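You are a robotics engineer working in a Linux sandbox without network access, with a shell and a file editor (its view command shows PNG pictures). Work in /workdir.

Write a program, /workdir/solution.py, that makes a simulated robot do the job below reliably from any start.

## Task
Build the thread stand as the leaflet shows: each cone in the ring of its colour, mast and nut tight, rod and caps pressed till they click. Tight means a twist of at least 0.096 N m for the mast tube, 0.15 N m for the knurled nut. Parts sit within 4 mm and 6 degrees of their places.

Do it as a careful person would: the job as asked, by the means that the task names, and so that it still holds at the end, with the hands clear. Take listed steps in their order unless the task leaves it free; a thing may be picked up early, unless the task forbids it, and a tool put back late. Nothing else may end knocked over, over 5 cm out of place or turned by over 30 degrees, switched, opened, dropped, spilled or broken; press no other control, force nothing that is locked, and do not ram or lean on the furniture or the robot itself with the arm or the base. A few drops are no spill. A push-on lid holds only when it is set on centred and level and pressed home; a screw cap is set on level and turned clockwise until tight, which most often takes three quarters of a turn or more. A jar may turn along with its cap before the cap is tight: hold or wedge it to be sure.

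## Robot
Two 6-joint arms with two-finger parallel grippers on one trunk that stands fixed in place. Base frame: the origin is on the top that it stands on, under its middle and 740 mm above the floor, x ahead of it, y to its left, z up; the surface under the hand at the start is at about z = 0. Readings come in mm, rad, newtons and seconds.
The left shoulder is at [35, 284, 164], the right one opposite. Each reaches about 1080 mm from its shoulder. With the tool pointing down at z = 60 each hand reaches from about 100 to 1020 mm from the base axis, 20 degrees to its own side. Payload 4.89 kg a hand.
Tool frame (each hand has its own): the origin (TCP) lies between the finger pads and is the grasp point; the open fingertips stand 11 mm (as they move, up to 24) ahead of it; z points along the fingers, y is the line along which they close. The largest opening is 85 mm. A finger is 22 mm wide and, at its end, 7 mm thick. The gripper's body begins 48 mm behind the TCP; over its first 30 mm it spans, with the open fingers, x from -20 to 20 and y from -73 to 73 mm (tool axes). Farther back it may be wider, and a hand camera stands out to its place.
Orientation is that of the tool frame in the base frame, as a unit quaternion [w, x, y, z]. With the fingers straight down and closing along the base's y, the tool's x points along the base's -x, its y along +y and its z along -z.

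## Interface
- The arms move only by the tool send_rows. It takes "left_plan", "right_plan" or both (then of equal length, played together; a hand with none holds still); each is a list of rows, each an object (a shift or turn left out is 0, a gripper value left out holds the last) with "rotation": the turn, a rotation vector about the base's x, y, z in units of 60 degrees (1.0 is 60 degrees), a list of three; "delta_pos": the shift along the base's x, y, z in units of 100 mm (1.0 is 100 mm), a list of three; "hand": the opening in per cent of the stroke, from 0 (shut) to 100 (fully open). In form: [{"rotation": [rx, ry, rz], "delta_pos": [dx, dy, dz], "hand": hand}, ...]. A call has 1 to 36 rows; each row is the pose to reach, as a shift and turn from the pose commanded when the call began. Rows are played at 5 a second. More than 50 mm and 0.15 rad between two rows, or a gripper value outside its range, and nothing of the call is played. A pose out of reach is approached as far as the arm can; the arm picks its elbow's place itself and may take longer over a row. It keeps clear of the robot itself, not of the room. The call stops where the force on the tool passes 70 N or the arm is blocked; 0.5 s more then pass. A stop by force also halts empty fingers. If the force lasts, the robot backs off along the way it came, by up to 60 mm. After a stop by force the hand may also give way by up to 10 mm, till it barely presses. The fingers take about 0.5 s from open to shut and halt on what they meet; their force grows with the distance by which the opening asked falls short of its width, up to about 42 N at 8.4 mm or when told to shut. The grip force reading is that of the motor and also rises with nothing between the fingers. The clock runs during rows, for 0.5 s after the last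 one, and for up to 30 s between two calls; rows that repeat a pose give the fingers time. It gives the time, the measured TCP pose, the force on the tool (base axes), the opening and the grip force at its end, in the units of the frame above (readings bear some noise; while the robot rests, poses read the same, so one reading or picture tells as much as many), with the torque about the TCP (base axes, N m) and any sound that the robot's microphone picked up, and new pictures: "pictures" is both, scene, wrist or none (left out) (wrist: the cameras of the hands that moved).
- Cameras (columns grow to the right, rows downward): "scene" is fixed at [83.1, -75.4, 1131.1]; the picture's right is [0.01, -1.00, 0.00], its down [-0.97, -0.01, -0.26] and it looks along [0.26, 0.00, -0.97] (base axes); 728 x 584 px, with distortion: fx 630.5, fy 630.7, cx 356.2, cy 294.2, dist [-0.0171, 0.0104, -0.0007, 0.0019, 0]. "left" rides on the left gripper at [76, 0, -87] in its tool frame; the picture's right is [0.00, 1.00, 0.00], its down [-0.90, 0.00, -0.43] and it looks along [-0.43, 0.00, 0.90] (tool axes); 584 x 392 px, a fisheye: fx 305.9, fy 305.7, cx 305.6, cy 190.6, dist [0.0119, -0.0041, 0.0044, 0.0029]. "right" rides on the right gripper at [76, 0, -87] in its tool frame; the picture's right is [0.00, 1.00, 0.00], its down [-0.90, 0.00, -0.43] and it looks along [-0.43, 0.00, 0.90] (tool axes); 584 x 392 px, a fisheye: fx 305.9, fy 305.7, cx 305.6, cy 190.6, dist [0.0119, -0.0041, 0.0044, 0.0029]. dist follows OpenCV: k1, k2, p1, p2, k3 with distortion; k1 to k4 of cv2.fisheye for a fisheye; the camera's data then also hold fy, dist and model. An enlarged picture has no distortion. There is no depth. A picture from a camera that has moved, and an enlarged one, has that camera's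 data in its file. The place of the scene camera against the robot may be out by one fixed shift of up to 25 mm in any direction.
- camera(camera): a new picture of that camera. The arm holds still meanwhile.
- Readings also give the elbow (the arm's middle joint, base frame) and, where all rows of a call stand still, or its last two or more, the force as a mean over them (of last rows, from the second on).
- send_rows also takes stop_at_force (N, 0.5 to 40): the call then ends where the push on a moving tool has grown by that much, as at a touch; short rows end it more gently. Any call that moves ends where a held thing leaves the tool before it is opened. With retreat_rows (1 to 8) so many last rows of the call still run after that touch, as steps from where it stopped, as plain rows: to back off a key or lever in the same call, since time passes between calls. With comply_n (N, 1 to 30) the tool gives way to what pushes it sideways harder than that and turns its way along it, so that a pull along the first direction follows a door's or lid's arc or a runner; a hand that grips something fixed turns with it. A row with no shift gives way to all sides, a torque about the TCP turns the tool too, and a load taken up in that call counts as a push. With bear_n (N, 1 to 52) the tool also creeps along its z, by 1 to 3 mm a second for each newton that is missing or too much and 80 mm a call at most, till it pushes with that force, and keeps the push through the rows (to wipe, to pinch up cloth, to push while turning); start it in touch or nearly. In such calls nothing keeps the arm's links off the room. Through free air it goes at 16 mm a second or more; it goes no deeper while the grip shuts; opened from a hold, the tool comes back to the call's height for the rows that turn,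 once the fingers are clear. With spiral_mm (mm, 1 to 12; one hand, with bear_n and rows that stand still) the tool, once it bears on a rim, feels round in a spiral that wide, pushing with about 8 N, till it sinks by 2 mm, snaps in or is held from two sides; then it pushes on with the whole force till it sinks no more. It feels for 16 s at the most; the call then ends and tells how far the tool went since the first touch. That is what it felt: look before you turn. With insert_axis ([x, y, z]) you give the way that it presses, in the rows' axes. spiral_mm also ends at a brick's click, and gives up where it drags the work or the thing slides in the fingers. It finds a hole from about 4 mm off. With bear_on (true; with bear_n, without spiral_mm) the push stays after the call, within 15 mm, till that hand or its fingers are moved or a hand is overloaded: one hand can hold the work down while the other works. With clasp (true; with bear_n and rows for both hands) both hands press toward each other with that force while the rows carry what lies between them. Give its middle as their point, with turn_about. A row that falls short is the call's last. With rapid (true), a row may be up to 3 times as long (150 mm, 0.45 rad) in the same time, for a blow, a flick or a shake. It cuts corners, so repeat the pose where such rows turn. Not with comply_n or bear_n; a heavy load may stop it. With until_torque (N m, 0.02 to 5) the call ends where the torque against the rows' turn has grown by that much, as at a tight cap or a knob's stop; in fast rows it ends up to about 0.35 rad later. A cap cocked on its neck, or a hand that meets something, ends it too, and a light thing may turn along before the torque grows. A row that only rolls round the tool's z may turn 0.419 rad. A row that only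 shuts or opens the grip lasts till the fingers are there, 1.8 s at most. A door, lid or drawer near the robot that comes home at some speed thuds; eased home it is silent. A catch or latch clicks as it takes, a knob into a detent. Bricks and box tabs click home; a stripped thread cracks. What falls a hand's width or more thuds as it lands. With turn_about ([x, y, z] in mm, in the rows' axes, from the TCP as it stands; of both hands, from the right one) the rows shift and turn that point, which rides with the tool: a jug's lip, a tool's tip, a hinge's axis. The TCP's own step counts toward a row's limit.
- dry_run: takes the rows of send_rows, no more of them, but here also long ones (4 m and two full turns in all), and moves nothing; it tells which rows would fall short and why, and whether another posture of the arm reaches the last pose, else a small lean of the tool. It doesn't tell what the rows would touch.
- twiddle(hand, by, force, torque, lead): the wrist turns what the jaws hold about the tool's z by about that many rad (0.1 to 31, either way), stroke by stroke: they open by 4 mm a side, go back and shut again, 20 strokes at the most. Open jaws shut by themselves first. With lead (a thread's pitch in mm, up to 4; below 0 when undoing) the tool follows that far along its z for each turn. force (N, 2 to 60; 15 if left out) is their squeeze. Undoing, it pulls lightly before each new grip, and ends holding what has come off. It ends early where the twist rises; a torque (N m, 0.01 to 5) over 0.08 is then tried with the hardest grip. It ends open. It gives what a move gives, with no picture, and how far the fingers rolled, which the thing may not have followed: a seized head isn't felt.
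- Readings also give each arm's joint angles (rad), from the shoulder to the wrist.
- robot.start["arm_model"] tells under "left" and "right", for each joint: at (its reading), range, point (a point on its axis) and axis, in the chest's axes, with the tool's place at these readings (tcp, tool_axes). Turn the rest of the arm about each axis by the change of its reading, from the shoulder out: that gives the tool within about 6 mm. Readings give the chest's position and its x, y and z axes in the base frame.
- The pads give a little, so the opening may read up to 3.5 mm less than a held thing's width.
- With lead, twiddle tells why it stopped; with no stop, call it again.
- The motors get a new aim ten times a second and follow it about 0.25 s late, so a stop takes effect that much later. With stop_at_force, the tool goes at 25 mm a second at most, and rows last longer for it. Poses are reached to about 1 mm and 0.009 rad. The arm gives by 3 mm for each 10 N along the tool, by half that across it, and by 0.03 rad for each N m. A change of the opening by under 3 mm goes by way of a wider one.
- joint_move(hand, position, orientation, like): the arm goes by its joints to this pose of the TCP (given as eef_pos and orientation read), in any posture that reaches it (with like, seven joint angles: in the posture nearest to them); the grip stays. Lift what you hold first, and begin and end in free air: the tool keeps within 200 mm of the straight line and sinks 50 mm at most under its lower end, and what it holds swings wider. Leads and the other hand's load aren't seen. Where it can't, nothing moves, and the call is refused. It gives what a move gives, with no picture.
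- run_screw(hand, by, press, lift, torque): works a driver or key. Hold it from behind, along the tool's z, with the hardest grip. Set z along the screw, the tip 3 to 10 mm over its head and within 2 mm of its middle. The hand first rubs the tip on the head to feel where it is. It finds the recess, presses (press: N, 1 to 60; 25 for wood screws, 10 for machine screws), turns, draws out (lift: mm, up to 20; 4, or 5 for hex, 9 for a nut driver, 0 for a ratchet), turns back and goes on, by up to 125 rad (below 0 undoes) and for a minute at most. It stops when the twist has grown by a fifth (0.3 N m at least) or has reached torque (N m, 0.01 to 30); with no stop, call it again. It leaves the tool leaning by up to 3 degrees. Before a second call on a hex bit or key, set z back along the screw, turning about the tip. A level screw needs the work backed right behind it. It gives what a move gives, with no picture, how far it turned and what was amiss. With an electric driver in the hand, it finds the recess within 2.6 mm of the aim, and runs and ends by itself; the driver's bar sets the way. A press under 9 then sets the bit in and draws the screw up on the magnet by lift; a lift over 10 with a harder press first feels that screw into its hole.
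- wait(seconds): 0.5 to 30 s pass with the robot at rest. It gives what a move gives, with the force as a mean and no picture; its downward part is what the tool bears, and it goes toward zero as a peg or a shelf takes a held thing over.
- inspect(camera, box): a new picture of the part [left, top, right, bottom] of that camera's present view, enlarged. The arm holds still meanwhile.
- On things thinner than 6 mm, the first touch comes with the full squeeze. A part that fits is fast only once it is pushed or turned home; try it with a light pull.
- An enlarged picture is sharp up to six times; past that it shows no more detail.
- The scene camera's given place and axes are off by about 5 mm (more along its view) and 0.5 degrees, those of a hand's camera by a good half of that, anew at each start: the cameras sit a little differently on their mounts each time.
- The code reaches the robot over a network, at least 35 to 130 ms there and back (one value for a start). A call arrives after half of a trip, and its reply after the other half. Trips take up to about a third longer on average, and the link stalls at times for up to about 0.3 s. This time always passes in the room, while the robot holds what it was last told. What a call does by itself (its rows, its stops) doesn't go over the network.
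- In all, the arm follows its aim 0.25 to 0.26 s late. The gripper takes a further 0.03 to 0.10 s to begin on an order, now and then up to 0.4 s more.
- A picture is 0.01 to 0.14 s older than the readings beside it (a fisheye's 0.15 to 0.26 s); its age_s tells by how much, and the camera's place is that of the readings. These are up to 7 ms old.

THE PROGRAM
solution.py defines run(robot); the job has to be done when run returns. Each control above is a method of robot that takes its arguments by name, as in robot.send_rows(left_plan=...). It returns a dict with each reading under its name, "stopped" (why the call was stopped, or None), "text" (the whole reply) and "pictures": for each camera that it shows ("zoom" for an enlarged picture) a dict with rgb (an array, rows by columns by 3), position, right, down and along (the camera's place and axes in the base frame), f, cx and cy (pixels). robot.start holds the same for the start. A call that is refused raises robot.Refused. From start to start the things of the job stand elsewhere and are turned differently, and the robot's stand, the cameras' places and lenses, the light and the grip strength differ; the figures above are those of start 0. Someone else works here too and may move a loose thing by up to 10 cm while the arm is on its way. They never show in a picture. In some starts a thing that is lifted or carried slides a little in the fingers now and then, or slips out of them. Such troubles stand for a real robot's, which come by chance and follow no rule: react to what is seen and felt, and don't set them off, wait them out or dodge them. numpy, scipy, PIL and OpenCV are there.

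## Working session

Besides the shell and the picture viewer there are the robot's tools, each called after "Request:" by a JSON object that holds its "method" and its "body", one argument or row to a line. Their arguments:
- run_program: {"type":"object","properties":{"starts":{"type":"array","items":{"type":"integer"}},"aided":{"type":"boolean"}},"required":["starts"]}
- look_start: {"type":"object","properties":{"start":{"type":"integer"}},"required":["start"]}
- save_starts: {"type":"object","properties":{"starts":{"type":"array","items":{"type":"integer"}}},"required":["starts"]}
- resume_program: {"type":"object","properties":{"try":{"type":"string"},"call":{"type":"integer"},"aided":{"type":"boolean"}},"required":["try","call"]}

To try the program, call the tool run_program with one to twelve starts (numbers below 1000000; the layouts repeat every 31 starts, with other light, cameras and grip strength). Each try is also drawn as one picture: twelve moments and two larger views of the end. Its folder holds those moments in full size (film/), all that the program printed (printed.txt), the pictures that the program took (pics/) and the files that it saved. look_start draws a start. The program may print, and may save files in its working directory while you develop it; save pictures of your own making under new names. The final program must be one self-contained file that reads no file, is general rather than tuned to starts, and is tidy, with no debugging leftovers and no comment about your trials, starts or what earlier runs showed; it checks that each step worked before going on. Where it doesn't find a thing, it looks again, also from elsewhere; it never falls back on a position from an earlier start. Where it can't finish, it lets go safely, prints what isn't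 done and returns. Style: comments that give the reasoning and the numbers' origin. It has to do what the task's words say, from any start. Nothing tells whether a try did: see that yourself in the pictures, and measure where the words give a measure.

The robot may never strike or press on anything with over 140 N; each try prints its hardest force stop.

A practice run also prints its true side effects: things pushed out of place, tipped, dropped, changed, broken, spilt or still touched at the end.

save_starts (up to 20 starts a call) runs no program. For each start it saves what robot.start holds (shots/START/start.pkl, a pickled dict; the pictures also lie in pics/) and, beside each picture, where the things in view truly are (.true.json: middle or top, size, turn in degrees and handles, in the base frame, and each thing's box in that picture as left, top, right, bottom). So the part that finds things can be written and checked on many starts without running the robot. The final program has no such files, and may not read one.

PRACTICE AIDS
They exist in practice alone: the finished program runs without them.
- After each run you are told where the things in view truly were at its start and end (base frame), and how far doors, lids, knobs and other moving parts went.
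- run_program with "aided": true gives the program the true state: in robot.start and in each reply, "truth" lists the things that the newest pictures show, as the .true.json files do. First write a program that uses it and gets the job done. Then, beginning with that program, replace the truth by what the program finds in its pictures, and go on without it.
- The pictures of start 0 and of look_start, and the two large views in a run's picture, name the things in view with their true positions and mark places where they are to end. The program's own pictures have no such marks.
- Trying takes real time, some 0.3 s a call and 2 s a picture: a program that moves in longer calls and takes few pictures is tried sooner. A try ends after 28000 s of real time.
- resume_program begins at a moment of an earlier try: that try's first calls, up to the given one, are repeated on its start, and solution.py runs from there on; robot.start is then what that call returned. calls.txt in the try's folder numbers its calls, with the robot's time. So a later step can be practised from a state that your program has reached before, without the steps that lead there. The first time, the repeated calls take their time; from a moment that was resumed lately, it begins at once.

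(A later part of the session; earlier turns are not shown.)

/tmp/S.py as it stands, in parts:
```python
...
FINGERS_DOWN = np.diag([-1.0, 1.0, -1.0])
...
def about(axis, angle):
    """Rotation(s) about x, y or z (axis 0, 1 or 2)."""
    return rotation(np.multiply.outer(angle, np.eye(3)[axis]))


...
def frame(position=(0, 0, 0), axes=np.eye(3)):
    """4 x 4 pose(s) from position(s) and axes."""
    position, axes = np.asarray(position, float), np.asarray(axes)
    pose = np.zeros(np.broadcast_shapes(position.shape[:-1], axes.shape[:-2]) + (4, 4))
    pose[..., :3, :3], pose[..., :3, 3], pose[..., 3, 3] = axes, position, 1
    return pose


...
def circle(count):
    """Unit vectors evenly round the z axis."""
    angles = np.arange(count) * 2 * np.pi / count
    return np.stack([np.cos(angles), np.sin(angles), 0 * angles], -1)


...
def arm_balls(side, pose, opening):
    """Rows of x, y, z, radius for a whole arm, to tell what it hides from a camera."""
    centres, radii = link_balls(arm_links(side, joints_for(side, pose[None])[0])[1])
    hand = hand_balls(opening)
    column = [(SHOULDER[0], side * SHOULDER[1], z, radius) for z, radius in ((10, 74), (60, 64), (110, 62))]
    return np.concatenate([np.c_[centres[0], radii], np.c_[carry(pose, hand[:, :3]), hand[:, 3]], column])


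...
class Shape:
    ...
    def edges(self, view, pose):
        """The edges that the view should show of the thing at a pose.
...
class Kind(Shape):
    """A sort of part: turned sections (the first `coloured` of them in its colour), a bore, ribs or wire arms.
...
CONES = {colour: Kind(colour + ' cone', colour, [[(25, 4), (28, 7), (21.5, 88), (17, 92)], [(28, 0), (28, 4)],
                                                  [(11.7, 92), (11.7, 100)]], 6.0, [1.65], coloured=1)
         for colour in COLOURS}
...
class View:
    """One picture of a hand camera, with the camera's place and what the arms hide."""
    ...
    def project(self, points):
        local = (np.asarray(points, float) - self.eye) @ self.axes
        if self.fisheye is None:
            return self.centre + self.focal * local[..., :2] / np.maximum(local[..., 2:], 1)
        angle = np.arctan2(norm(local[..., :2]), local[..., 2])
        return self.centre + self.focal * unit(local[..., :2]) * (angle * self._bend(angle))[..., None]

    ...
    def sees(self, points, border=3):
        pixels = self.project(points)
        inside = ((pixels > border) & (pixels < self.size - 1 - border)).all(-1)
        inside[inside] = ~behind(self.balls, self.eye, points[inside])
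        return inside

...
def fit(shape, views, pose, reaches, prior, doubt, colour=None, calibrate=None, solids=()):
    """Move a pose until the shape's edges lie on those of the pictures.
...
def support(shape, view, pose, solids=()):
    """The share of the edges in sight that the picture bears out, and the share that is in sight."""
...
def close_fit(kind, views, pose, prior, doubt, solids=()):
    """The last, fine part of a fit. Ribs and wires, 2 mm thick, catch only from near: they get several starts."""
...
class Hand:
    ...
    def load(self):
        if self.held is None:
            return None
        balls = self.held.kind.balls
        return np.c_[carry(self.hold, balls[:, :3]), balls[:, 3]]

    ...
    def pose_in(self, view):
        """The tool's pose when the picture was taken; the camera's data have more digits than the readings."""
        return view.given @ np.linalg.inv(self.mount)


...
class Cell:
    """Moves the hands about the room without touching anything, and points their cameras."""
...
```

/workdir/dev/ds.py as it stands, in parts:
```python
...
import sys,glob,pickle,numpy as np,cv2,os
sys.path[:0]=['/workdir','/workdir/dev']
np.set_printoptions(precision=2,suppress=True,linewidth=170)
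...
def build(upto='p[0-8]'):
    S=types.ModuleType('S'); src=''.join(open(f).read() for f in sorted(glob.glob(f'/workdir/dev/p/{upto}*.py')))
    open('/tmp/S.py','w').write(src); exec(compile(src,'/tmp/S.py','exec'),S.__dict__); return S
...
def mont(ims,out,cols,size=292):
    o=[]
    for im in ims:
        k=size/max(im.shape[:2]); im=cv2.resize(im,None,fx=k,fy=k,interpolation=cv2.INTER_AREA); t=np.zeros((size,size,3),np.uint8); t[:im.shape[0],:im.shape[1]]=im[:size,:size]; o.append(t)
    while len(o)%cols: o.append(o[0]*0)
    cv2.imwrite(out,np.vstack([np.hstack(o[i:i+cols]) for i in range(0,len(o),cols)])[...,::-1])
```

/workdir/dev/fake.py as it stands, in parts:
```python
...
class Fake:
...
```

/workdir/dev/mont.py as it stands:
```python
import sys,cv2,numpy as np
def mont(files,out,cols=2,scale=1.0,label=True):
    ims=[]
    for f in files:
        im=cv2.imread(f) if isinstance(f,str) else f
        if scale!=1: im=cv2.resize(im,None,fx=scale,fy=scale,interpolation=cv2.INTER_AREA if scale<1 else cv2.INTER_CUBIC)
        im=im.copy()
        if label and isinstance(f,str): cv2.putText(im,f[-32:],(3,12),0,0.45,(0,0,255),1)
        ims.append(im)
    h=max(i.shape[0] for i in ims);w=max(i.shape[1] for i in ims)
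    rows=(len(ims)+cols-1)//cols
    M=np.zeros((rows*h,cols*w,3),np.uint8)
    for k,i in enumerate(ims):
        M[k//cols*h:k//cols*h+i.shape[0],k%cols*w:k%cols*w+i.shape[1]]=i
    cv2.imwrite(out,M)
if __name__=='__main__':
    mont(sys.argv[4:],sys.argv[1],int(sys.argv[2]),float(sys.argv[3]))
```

```bash
cd /workdir && python3 - <<'EOF'
import pickle,glob,json
for d in sorted(glob.glob('runs/00[5-9]*')+glob.glob('runs/01[0-3]*')):
    try: L=pickle.load(open(d+'/log.pkl','rb'))
    except Exception as e: continue
    fs=[f.split('/')[-1][:-4] for f in sorted(glob.glob(d+'/pics/*.png')) if '/000_' not in f]
    print(d,len(L),len(fs),[(f,l[1][0],l[2]) for f,l in zip(fs[-len(L):],L)] if L else '')
print(open('runs/008_start0/pics/262_zoom.json').read())
EOF
```

```text
runs/005_start0 20 20 [('062_zoom', 'r', 'base'), ('065_zoom', 'r', 'base'), ('069_zoom', 'r', 'base'), ('073_zoom', 'r', 'base'), ('076_zoom', 'r', 'base'), ('080_zoom', 'r', 'base'), ('083_zoom', 'r', 'base'), ('087_zoom', 'r', 'base'), ('090_zoom', 'r', 'base'), ('092_right', 'r', 'cam'), ('096_zoom', 'l', 'base'), ('100_zoom', 'l', 'base'), ('104_zoom', 'l', 'base'), ('107_zoom', 'l', 'base'), ('111_zoom', 'l', 'base'), ('115_zoom', 'l', 'base'), ('118_zoom', 'l', 'base'), ('122_zoom', 'l', 'base'), ('125_zoom', 'l', 'base'), ('127_left', 'l', 'cam')]
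runs/006_start0 12 12 [('024_zoom', 'r', 'held'), ('041_zoom', 'r', 'hover'), ('043_zoom', 'r', 'hover'), ('046_zoom', 'r', 'hover'), ('049_zoom', 'r', 'hover'), ('052_zoom', 'r', 'hover'), ('055_zoom', 'r', 'hover'), ('058_right', 'r', 'cam'), ('081_zoom', 'l', 'held'), ('097_zoom', 'l', 'hover'), ('100_left', 'l', 'cam'), ('104_left', 'l', 'cam')]
runs/007_start0 12 12 [('120_zoom', 'r', 'held'), ('129_right', 'r', 'cam'), ('148_zoom', 'l', 'held'), ('159_left', 'l', 'cam'), ('162_zoom', 'l', ''), ('180_zoom', 'r', 'held'), ('199_zoom', 'r', ''), ('203_zoom', 'r', ''), ('218_zoom', 'r', 'held'), ('228_zoom', 'r', ''), ('242_zoom', 'r', ''), ('246_zoom', 'r', '')]
runs/008_start0 13 13 [('262_zoom', 'r', 'held'), ('268_zoom', 'r', ''), ('271_right', 'r', 'cam'), ('288_zoom', 'l', 'held'), ('298_zoom', 'l', ''), ('302_zoom', 'l', ''), ('306_zoom', 'l', ''), ('310_zoom', 'l', ''), ('314_zoom', 'l', ''), ('318_zoom', 'l', ''), ('322_zoom', 'l', ''), ('324_zoom', 'l', ''), ('327_left', 'l', 'cam')]
{"position": [156.1, -235.7, 420.0], "right": [-0.9607, -0.2776, -0.0046], "down": [-0.2527, 0.8676, 0.4284], "along": [-0.115, 0.4127, -0.9036], "f": 335.7, "cx": 293.0, "cy": 229.6, "age_s": 0.209}
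```

```bash
cd /workdir && python3 dev/mont.py v/a.png 4 0.8 runs/006_start0/pics/024_zoom.png runs/006_start0/pics/081_zoom.png runs/007_start0/pics/{120,148,180,218}_zoom.png runs/008_start0/pics/{262,288}_zoom.png runs/006_start0/pics/{097_zoom,100_left}.png runs/008_start0/pics/{324_zoom,327_left}.png; python3 -c "
import numpy as np; print(np.load('dev/cal0_left.npy'),np.load('dev/cal0_right.npy'))"; grep -n "corr\|def " dev/cal.py | head -20
```

```text
[ 3.05776030e-01  2.49828895e+00 -6.40333576e+00  5.30157699e-03
  3.10973809e-03 -1.22241212e-03] [-4.07095929e+00  1.38937789e+00  1.69755083e+00  6.31550372e-03
 -3.73312553e-03 -6.52561595e-03]
8:    def cen(x):
13:        for v in vs: v.corr(x[7:])
15:        def res(x,vs=vs,E=E):
18:                v.corr(np.r_[x[7:13],x[13]*usef])
```

View /workdir/v/a.png

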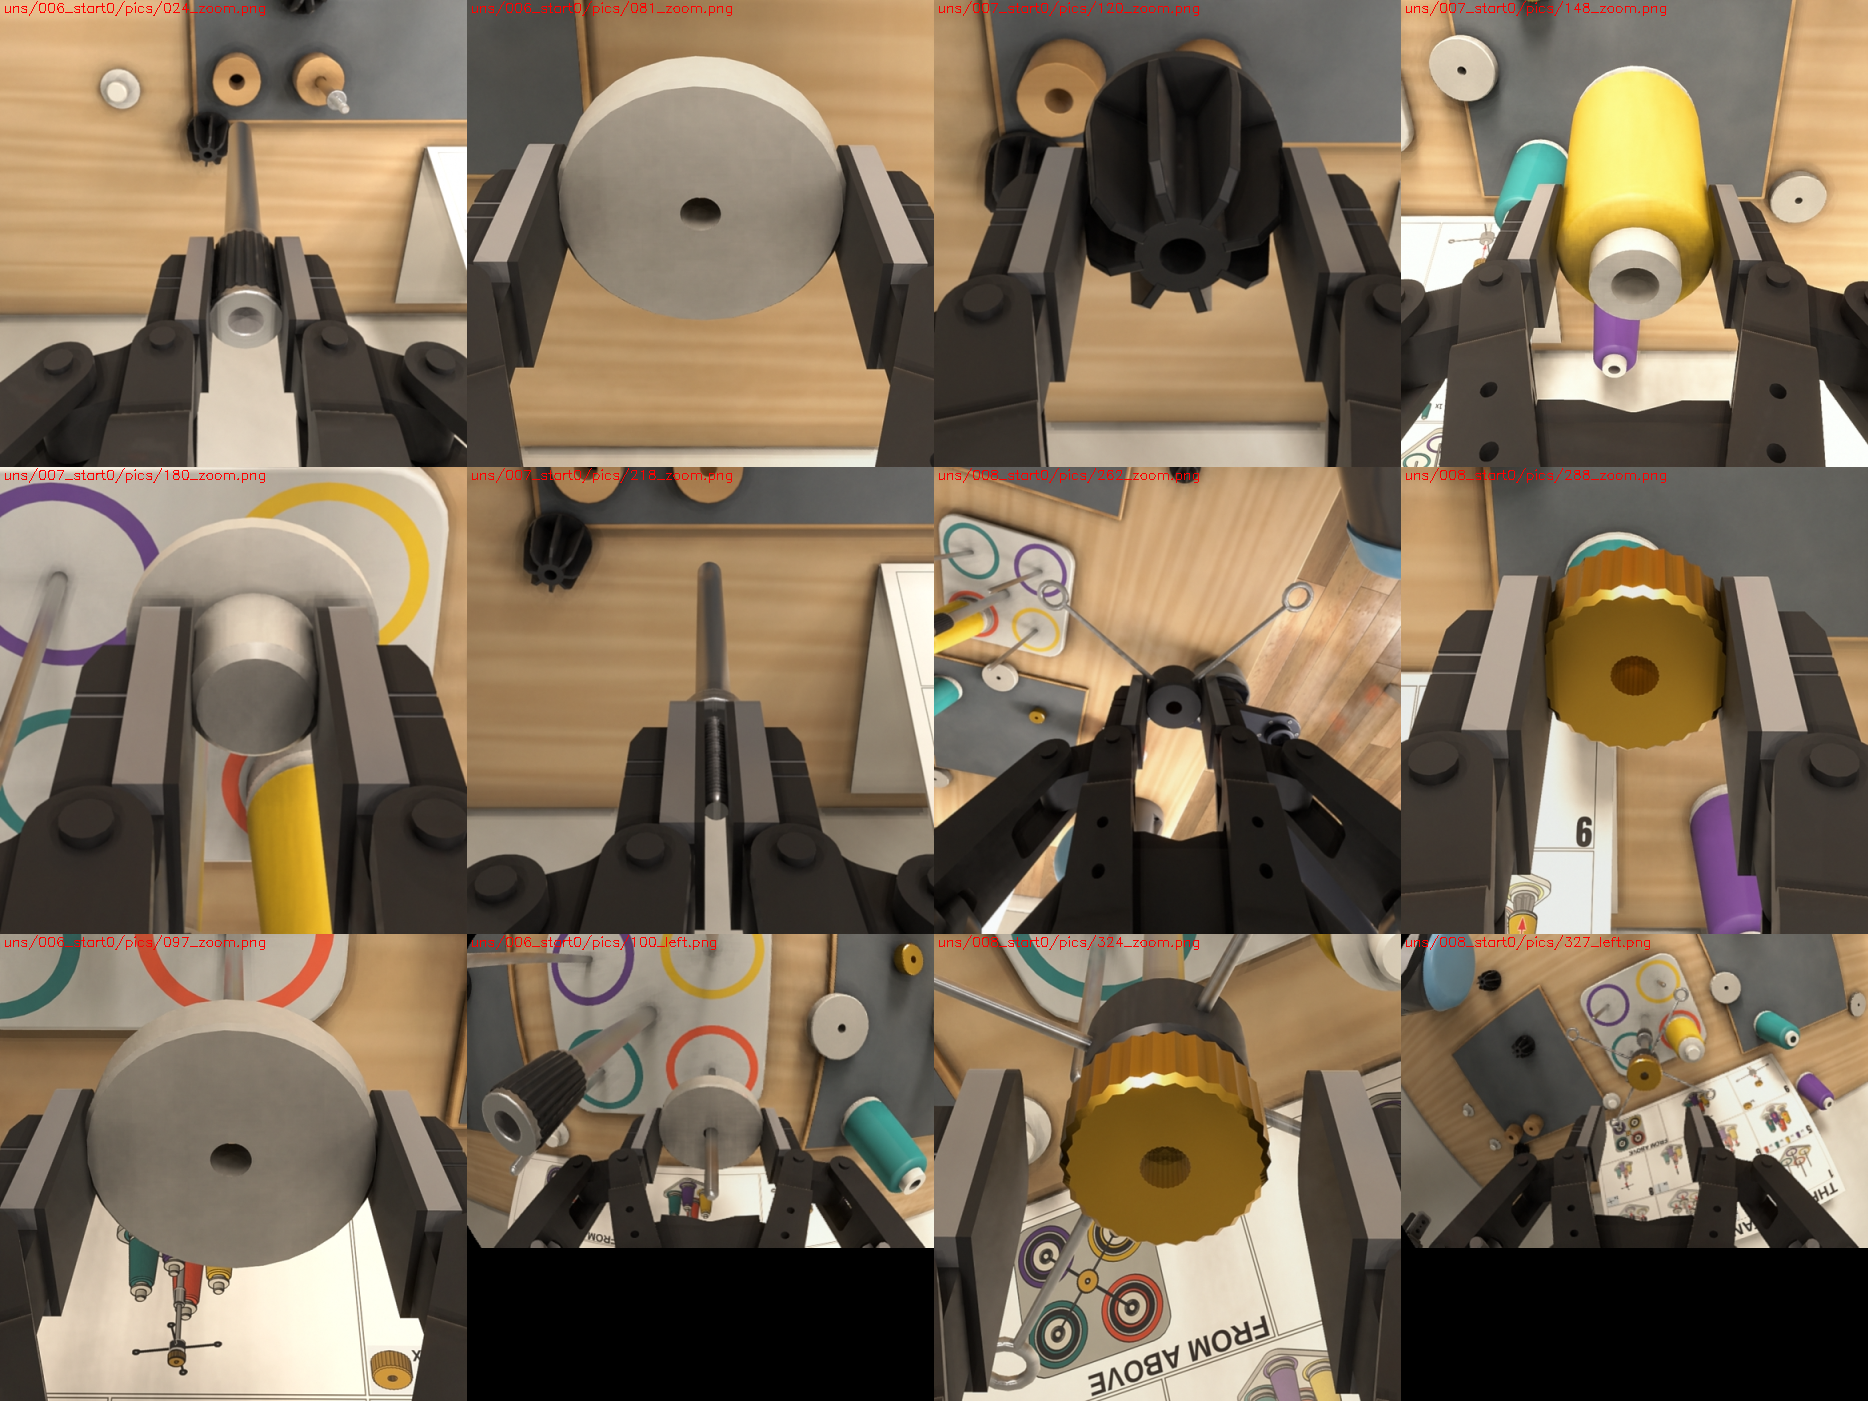

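```bash
cd /workdir && export OMP_NUM_THREADS=1 OPENBLAS_NUM_THREADS=1; cat > dev/t7.py <<'EOF'
import sys,time,json,collections,types; sys.path.insert(0,'/workdir/dev')
from ds import *
from fake import Fake
S=build(); c=S.Cell(Fake(S,0))
def pic(f): return dict(json.load(open(f+'.json')),rgb=cv2.imread(f+'.png')[...,::-1])
for h,ns in ((c.right,(62,65,69,73,76,80,83,87,90)),(c.left,(96,100,104,107,111,115,118,122,125))):
    vs=[S.View(pic(f'runs/005_start0/pics/{n:03d}_zoom'),np.zeros(6),None) for n in ns]
    for v in vs: v.balls=S.arm_balls(h.side,h.pose_in(v),85)
    P=S.frame((367,-70,0)); P=S.fit(S.BASE,vs,P,(14,9,5,3),P,[50,50,5,.003,.003,1],'ring',h); P=S.fit(S.BASE,vs,P,(2,1.5,1,.7),P,[50,50,5,.003,.003,1],None,h); print(h.correction,P[:3,3])
def crop(v,k,P,n=460):
    e=k.edges(v,P); px=v.project(e.points[v.sees(e.points)]); lo=px.min(0)-10; w=(px.max(0)-lo).max()+10; z=n/w
    im=cv2.warpAffine(v.rgb,np.array([[z,0,-lo[0]*z],[0,z,-lo[1]*z]]),(n,n),flags=cv2.INTER_CUBIC)
    if k in (S.HOLDER,S.ROD): im=(255*(im/255.)**.6).astype(np.uint8)
    for p in (px-lo)*z: cv2.circle(im,tuple(np.rint(p*8).astype(int)),9,(0,255,0),-1,cv2.LINE_AA,3)
    return im
ims=[]
for f,h,k,z,w in (('006_start0/pics/024',c.right,S.MAST,148,18.2),('006_start0/pics/081',c.left,S.PAD,21.5,55.1),('007_start0/pics/120',c.right,S.HOLDER,38,38.5),('007_start0/pics/148',c.left,S.CONES['yellow'],87,45.9),('007_start0/pics/180',c.right,S.CAP,30,17.4),('007_start0/pics/218',c.right,S.ROD,123,5.6),('008_start0/pics/262',c.right,S.GUIDE,26,26),('008_start0/pics/288',c.left,S.NUT,27,26)):
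    v=S.View(pic(f'runs/{f}_zoom'),h.correction,None); T=h.pose_in(v); v.balls=S.arm_balls(h.side,T,w)
    H=S.frame((0,0,z),S.FINGERS_DOWN@S.about(2,np.pi/4*(k is S.GUIDE))); P=T@H
    t0=time.time(); d=np.array([2,1,2,.05,.02,.2]); Q=S.close_fit(k,[v],P,P,d); G=np.linalg.inv(T)@Q
    print(k.name,G[:3,3],np.degrees(G[:2,2]),np.round(S.support(k,v,Q),2),round(time.time()-t0,2)); ims.append(crop(v,k,Q))
mont(ims,'/workdir/v/a.png',4,460)
EOF
python3 dev/t7.py
```

```text
[-3.26  1.32  1.37 -0.01  0.    0.  ] [368.19 -70.26   0.69]
[ 0.54  2.4  -6.18 -0.01 -0.    0.  ] [367.47 -69.66   0.31]
mast [  0.96  -1.24 145.58] [-0.   -0.11] [0.97 0.88] 0.01
pad [ 0.24 -0.01 20.26] [ 0.28 -0.97] [0.93 0.97] 0.01
holder [ 1.06 -1.34 36.66] [-0.07 -0.57] [0.97 0.92] 0.09
yellow cone [ 0.75 -0.29 87.19] [-0.57  0.16] [0.91 0.97] 0.02
cap [ 0.21 -1.47 30.05] [0.1  0.22] [0.89 0.66] 0.01
rod [ -1.24  -0.83 123.68] [ 0.39 -0.66] [0.93 0.76] 0.01
guide [ 0.16 -1.48 24.2 ] [-0.55 -0.37] [0.22 0.87] 0.07
nut [ 2.13 -0.03 23.59] [ 1.79 -0.64] [0.86 0.7 ] 0.01
```

View /workdir/v/a.png

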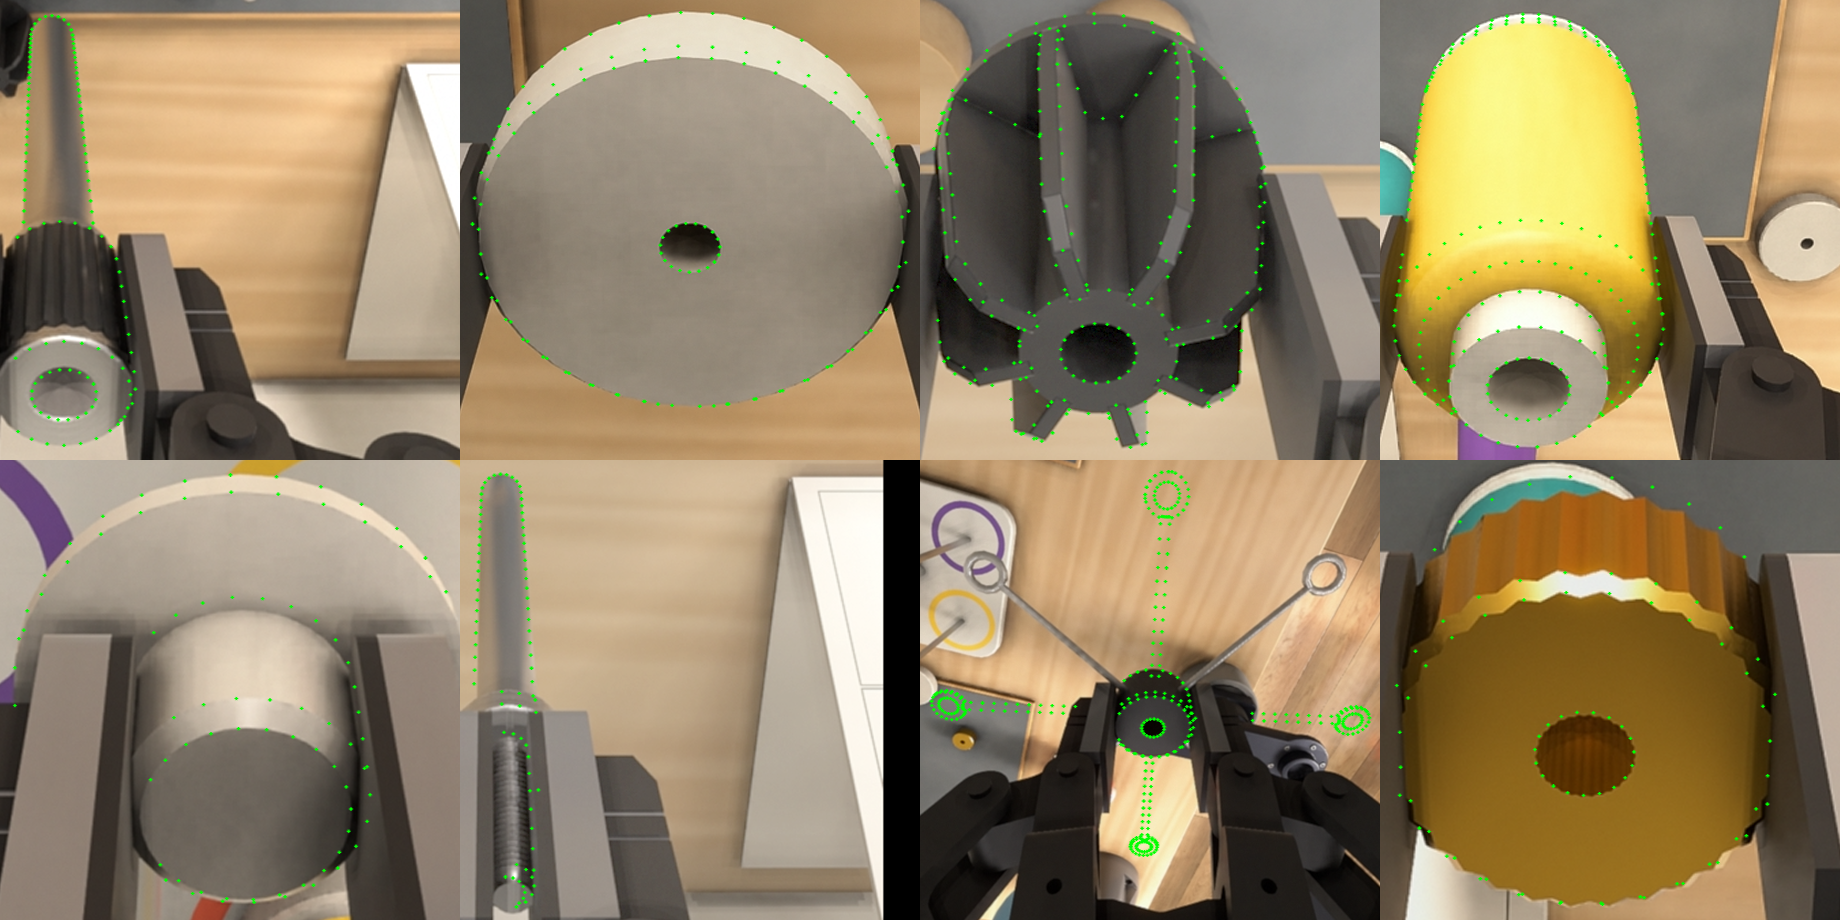

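```bash
cd /workdir && export OMP_NUM_THREADS=1 OPENBLAS_NUM_THREADS=1; cat >> dev/t7.py <<'EOF'
for hh in (12,13,14,15):
  for r in (13,13.3):
    k=S.Kind('nut', 'yellow', [[(r-.8, 0), (r, .8), (r, hh-.8), (r-.8, hh)]], 3.2, [1.57])
    Q=S.close_fit(k,[v],P,P,d); G=np.linalg.inv(T)@Q; print(hh,r,G[:3,3],np.degrees(G[:2,2]),np.round(S.support(k,v,Q),2))
EOF
python3 dev/t7.py | tail -8; python3 dev/mont.py v/a.png 4 0.8 runs/007_start0/pics/{162,199,203,246}_zoom.png runs/008_start0/pics/{268_zoom,271_right}.png runs/006_start0/pics/104_left.png runs/005_start0/pics/090_zoom.png
```

```text
12 13 [ 4.52  0.01 16.78] [ 0.92 -0.79] [0.97 0.8 ]
12 13.3 [ 2.87 -0.01 19.04] [ 0.77 -0.73] [0.9  0.77]
13 13 [ 3.91  0.04 18.46] [ 0.75 -0.85] [0.91 0.81]
13 13.3 [ 2.35 -0.03 20.76] [ 0.81 -0.85] [0.96 0.76]
14 13 [ 3.21 -0.22 20.05] [2.3  0.27] [0.97 0.86]
14 13.3 [ 1.37 -0.   22.75] [ 1.33 -0.82] [0.93 0.75]
15 13 [ 2.36 -0.19 21.86] [2.74 0.43] [0.86 0.87]
15 13.3 [ 1.8  -0.03 22.96] [ 2.04 -0.51] [0.81 0.7 ]
```

View /workdir/v/a.png

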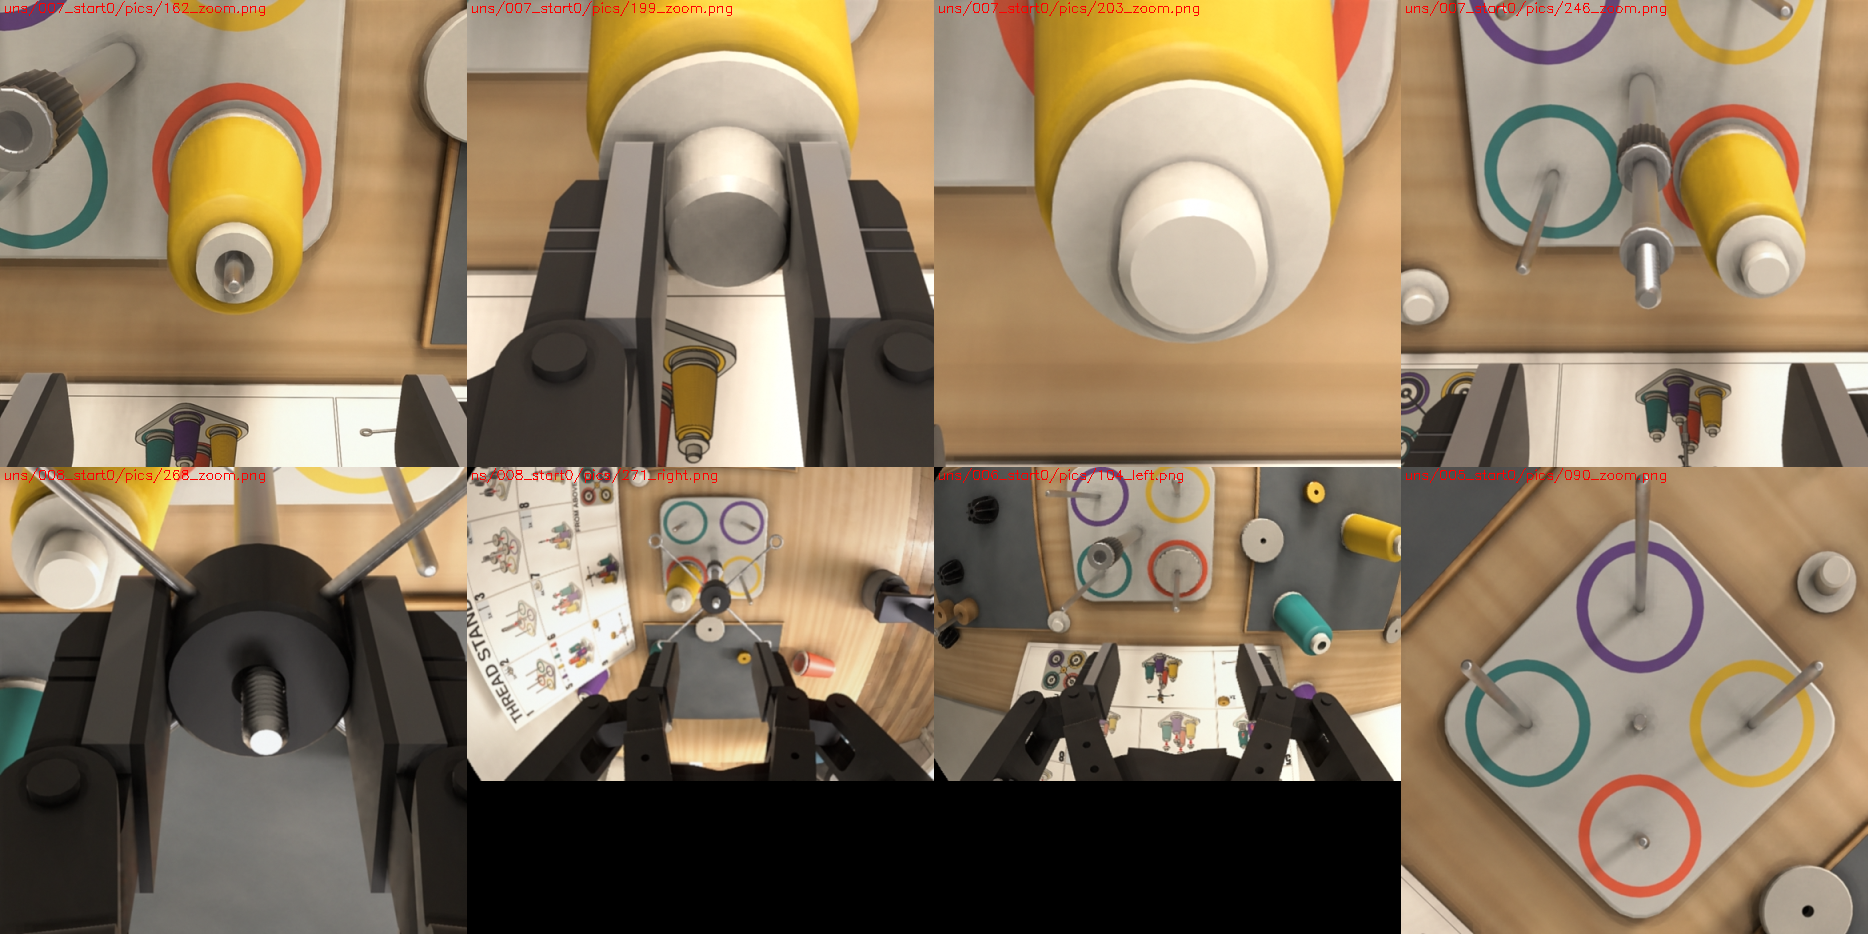

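```bash
cd /workdir && sed -i "s/^NUT = .*/NUT = Kind('nut', 'yellow', [[(12.8, 0), (13.6, 0.8), (13.6, 13.2), (12.8, 14)]], 3.3, [1.57])/" dev/p/p2a_shapes.py; grep -h "strokes" runs/006_start0/printed.txt runs/008_start0/printed.txt | cut -c1-330; grep -h "row's line" runs/007_start0/printed.txt | head -3 | cut -c1-500; grep -h "snap" runs/007_start0/printed.txt | cut -c1-300;  grep -n -i "twiddle" runs/008_start0/calls.txt | head -3 | cut -c1-300; grep -n "twiddle" -B6 -A3 dev/x5.py | cut -c1-220 | head -40
```

```text
38:38 64.3 s twiddle
40:40 91.3 s twiddle
42:42 118.5 s twiddle
8-    x.move(h,[*BR,330],ori(90)); x.servo(h,[*BR,264+26+5],ori(90)); x.rel(h,[0,0,-40],step=3,stop_at_force=4,tag='down guide'); x.zoom(h,[*BR,250],30)
9-    x.grip(h,40); x.move(h,[*BR,350]); tr(x.cam(h)); park(h)
10-    h='left'
11-    x.pick(h,[303.2,151],35,R,50,330); p,_=x.pose(h); x.zoom(h,p-[0,0,15],30,'held')
12-    x.move(h,[*BL,330],R); x.servo(h,[*BL,264+27+5],R); x.rel(h,[0,0,-20],step=2,stop_at_force=4,tag='down nut'); x.zoom(h,[*BL,260],30)
13-    for i in range(16):
14:        r=x.call('twiddle',hand=h,by=3.14,force=20,torque=0.19,lead=1.0); x.brief(h,r,'tw')
15-        if i%2 or r['stopped']: tr(x.zoom(h,[*BL,260],30))
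16-        if r['stopped']: break
17-    x.grip(h,45); x.move(h,[*BL,350]); tr(x.cam(h))
```

```bash
cd /workdir && ls runs/006_start0 runs/008_start0 | head -30; grep -h " tw " runs/006_start0/out.txt runs/008_start0/out.txt | cut -c1-420 | sed -n '1,5p;16,20p'; grep -h "down" runs/007_start0/out.txt runs/008_start0/out.txt| cut -c1-420
```

```text
runs/006_start0:
calls.txt
film
film.png
log.pkl
out.txt
pics
printed.txt
solution.py

runs/008_start0:
calls.txt
film
film.png
log.pkl
out.txt
pics
printed.txt
solution.py
38 tw t 64.3 [367.2, -70.0, 167.7] F [-0.6, 0.5, 0.0] M [0.01, -0.01, 0.01] w 28.3 gf 0.0 stop None []
40 tw t 91.3 [366.6, -69.7, 167.3] F [-0.1, -0.7, 0.3] M [0.04, 0.0, -0.04] w 28.3 gf 0.1 stop None []
42 tw t 118.5 [366.2, -69.9, 166.1] F [0.2, -0.5, -0.1] M [-0.01, 0.01, 0.02] w 28.3 gf 0.0 stop None []
44 tw t 152.6 [367.0, -69.9, 165.2] F [0.0, 0.0, -0.2] M [0.02, 0.0, 0.01] w 28.3 gf 0.0 stop the twist at the wrist rose to the torque asked for []
49 tw t 440.4 [366.8, -70.4, 285.7] F [-0.4, -0.3, -0.3] M [0.0, 0.01, 0.0] w 38.8 gf 0.1 stop None [] {'fingers rolled': 3.142, 'strokes': 2}
65 tw t 682.8 [366.0, -70.0, 281.6] F [-0.4, 0.4, 0.4] M [0.04, -0.02, 0.03] w 38.8 gf 0.0 stop None [] {'fingers rolled': 3.142, 'strokes': 3}
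67 tw t 703.0 [366.0, -69.8, 282.2] F [1.3, -0.1, -0.2] M [0.0, -0.01, 0.0] w 38.8 gf 0.0 stop the twist at the wrist rose to the torque asked for [] {'fingers rolled': 0.192, 'strokes': 2}
21 down holder t 234.4 [416.1, -22.4, 93.8] F [0.0, -0.4, 0.4] M [0.04, -0.02, -0.03] w 38.5 gf 41.3 stop None [] {}
49 down cone t 271.8 [415.9, -21.6, 115.9] F [0.1, -0.1, -0.1] M [0.02, -0.03, 0.01] w 45.9 gf 41.4 stop stopped in row 17 (left hand): the force on the tool changed by as much as was asked; the commanded pose now lies on the row's line, as far along as t [] {'stopped in row 17 (left hand)': "the force on the tool changed by as much as was asked; the commanded pose now lies on the row's line, as far along as the tool
78 down cap t 308.5 [416.7, -21.9, 160.5] F [-0.6, -1.2, 2.5] M [-0.04, 0.06, 0.01] w 17.4 gf 41.3 stop stopped in row 7 (right hand): the force on the tool changed by as much as was asked; the commanded pose now lies on the row's line, as far along as t [] {'stopped in row 7 (right hand)': "the force on the tool changed by as much as was asked; the commanded pose now lies on the row's line, as far along as the tool 
115 down rod t 352.8 [367.2, -70.1, 264.8] F [0.5, 0.2, -2.3] M [-0.02, -0.05, -0.03] w 5.6 gf 40.0 stop stopped in row 11 (right hand): the force on the tool changed by as much as was asked; the commanded pose now lies on the row's line, as far along as  [] {'heard': 'snap', 'stopped in row 11 (right hand)': "the force on the tool changed by as much as was asked; the commanded pose now lies on the row's line, as far
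19 down guide t 397.7 [367.6, -70.8, 262.9] F [-0.8, 0.2, -0.6] M [-0.02, -0.01, 0.01] w 26.0 gf 41.1 stop stopped in row 13 (right hand): the force on the tool changed by as much as was asked; the commanded pose now lies on the row's line, as far along as  [] {'stopped in row 13 (right hand)': "the force on the tool changed by as much as was asked; the commanded pose now lies on the row's line, as far along as the t
47 down nut t 432.2 [367.1, -70.0, 286.2] F [0.1, 0.1, 0.3] M [-0.03, -0.07, 0.0] w 26.0 gf 41.5 stop stopped in row 7 (left hand): the force on the tool changed by as much as was asked; the commanded pose now lies on the row's line, as far along as th [] {'stopped in row 7 (left hand)': "the force on the tool changed by as much as was asked; the commanded pose now lies on the row's line, as far along as the tool got
```

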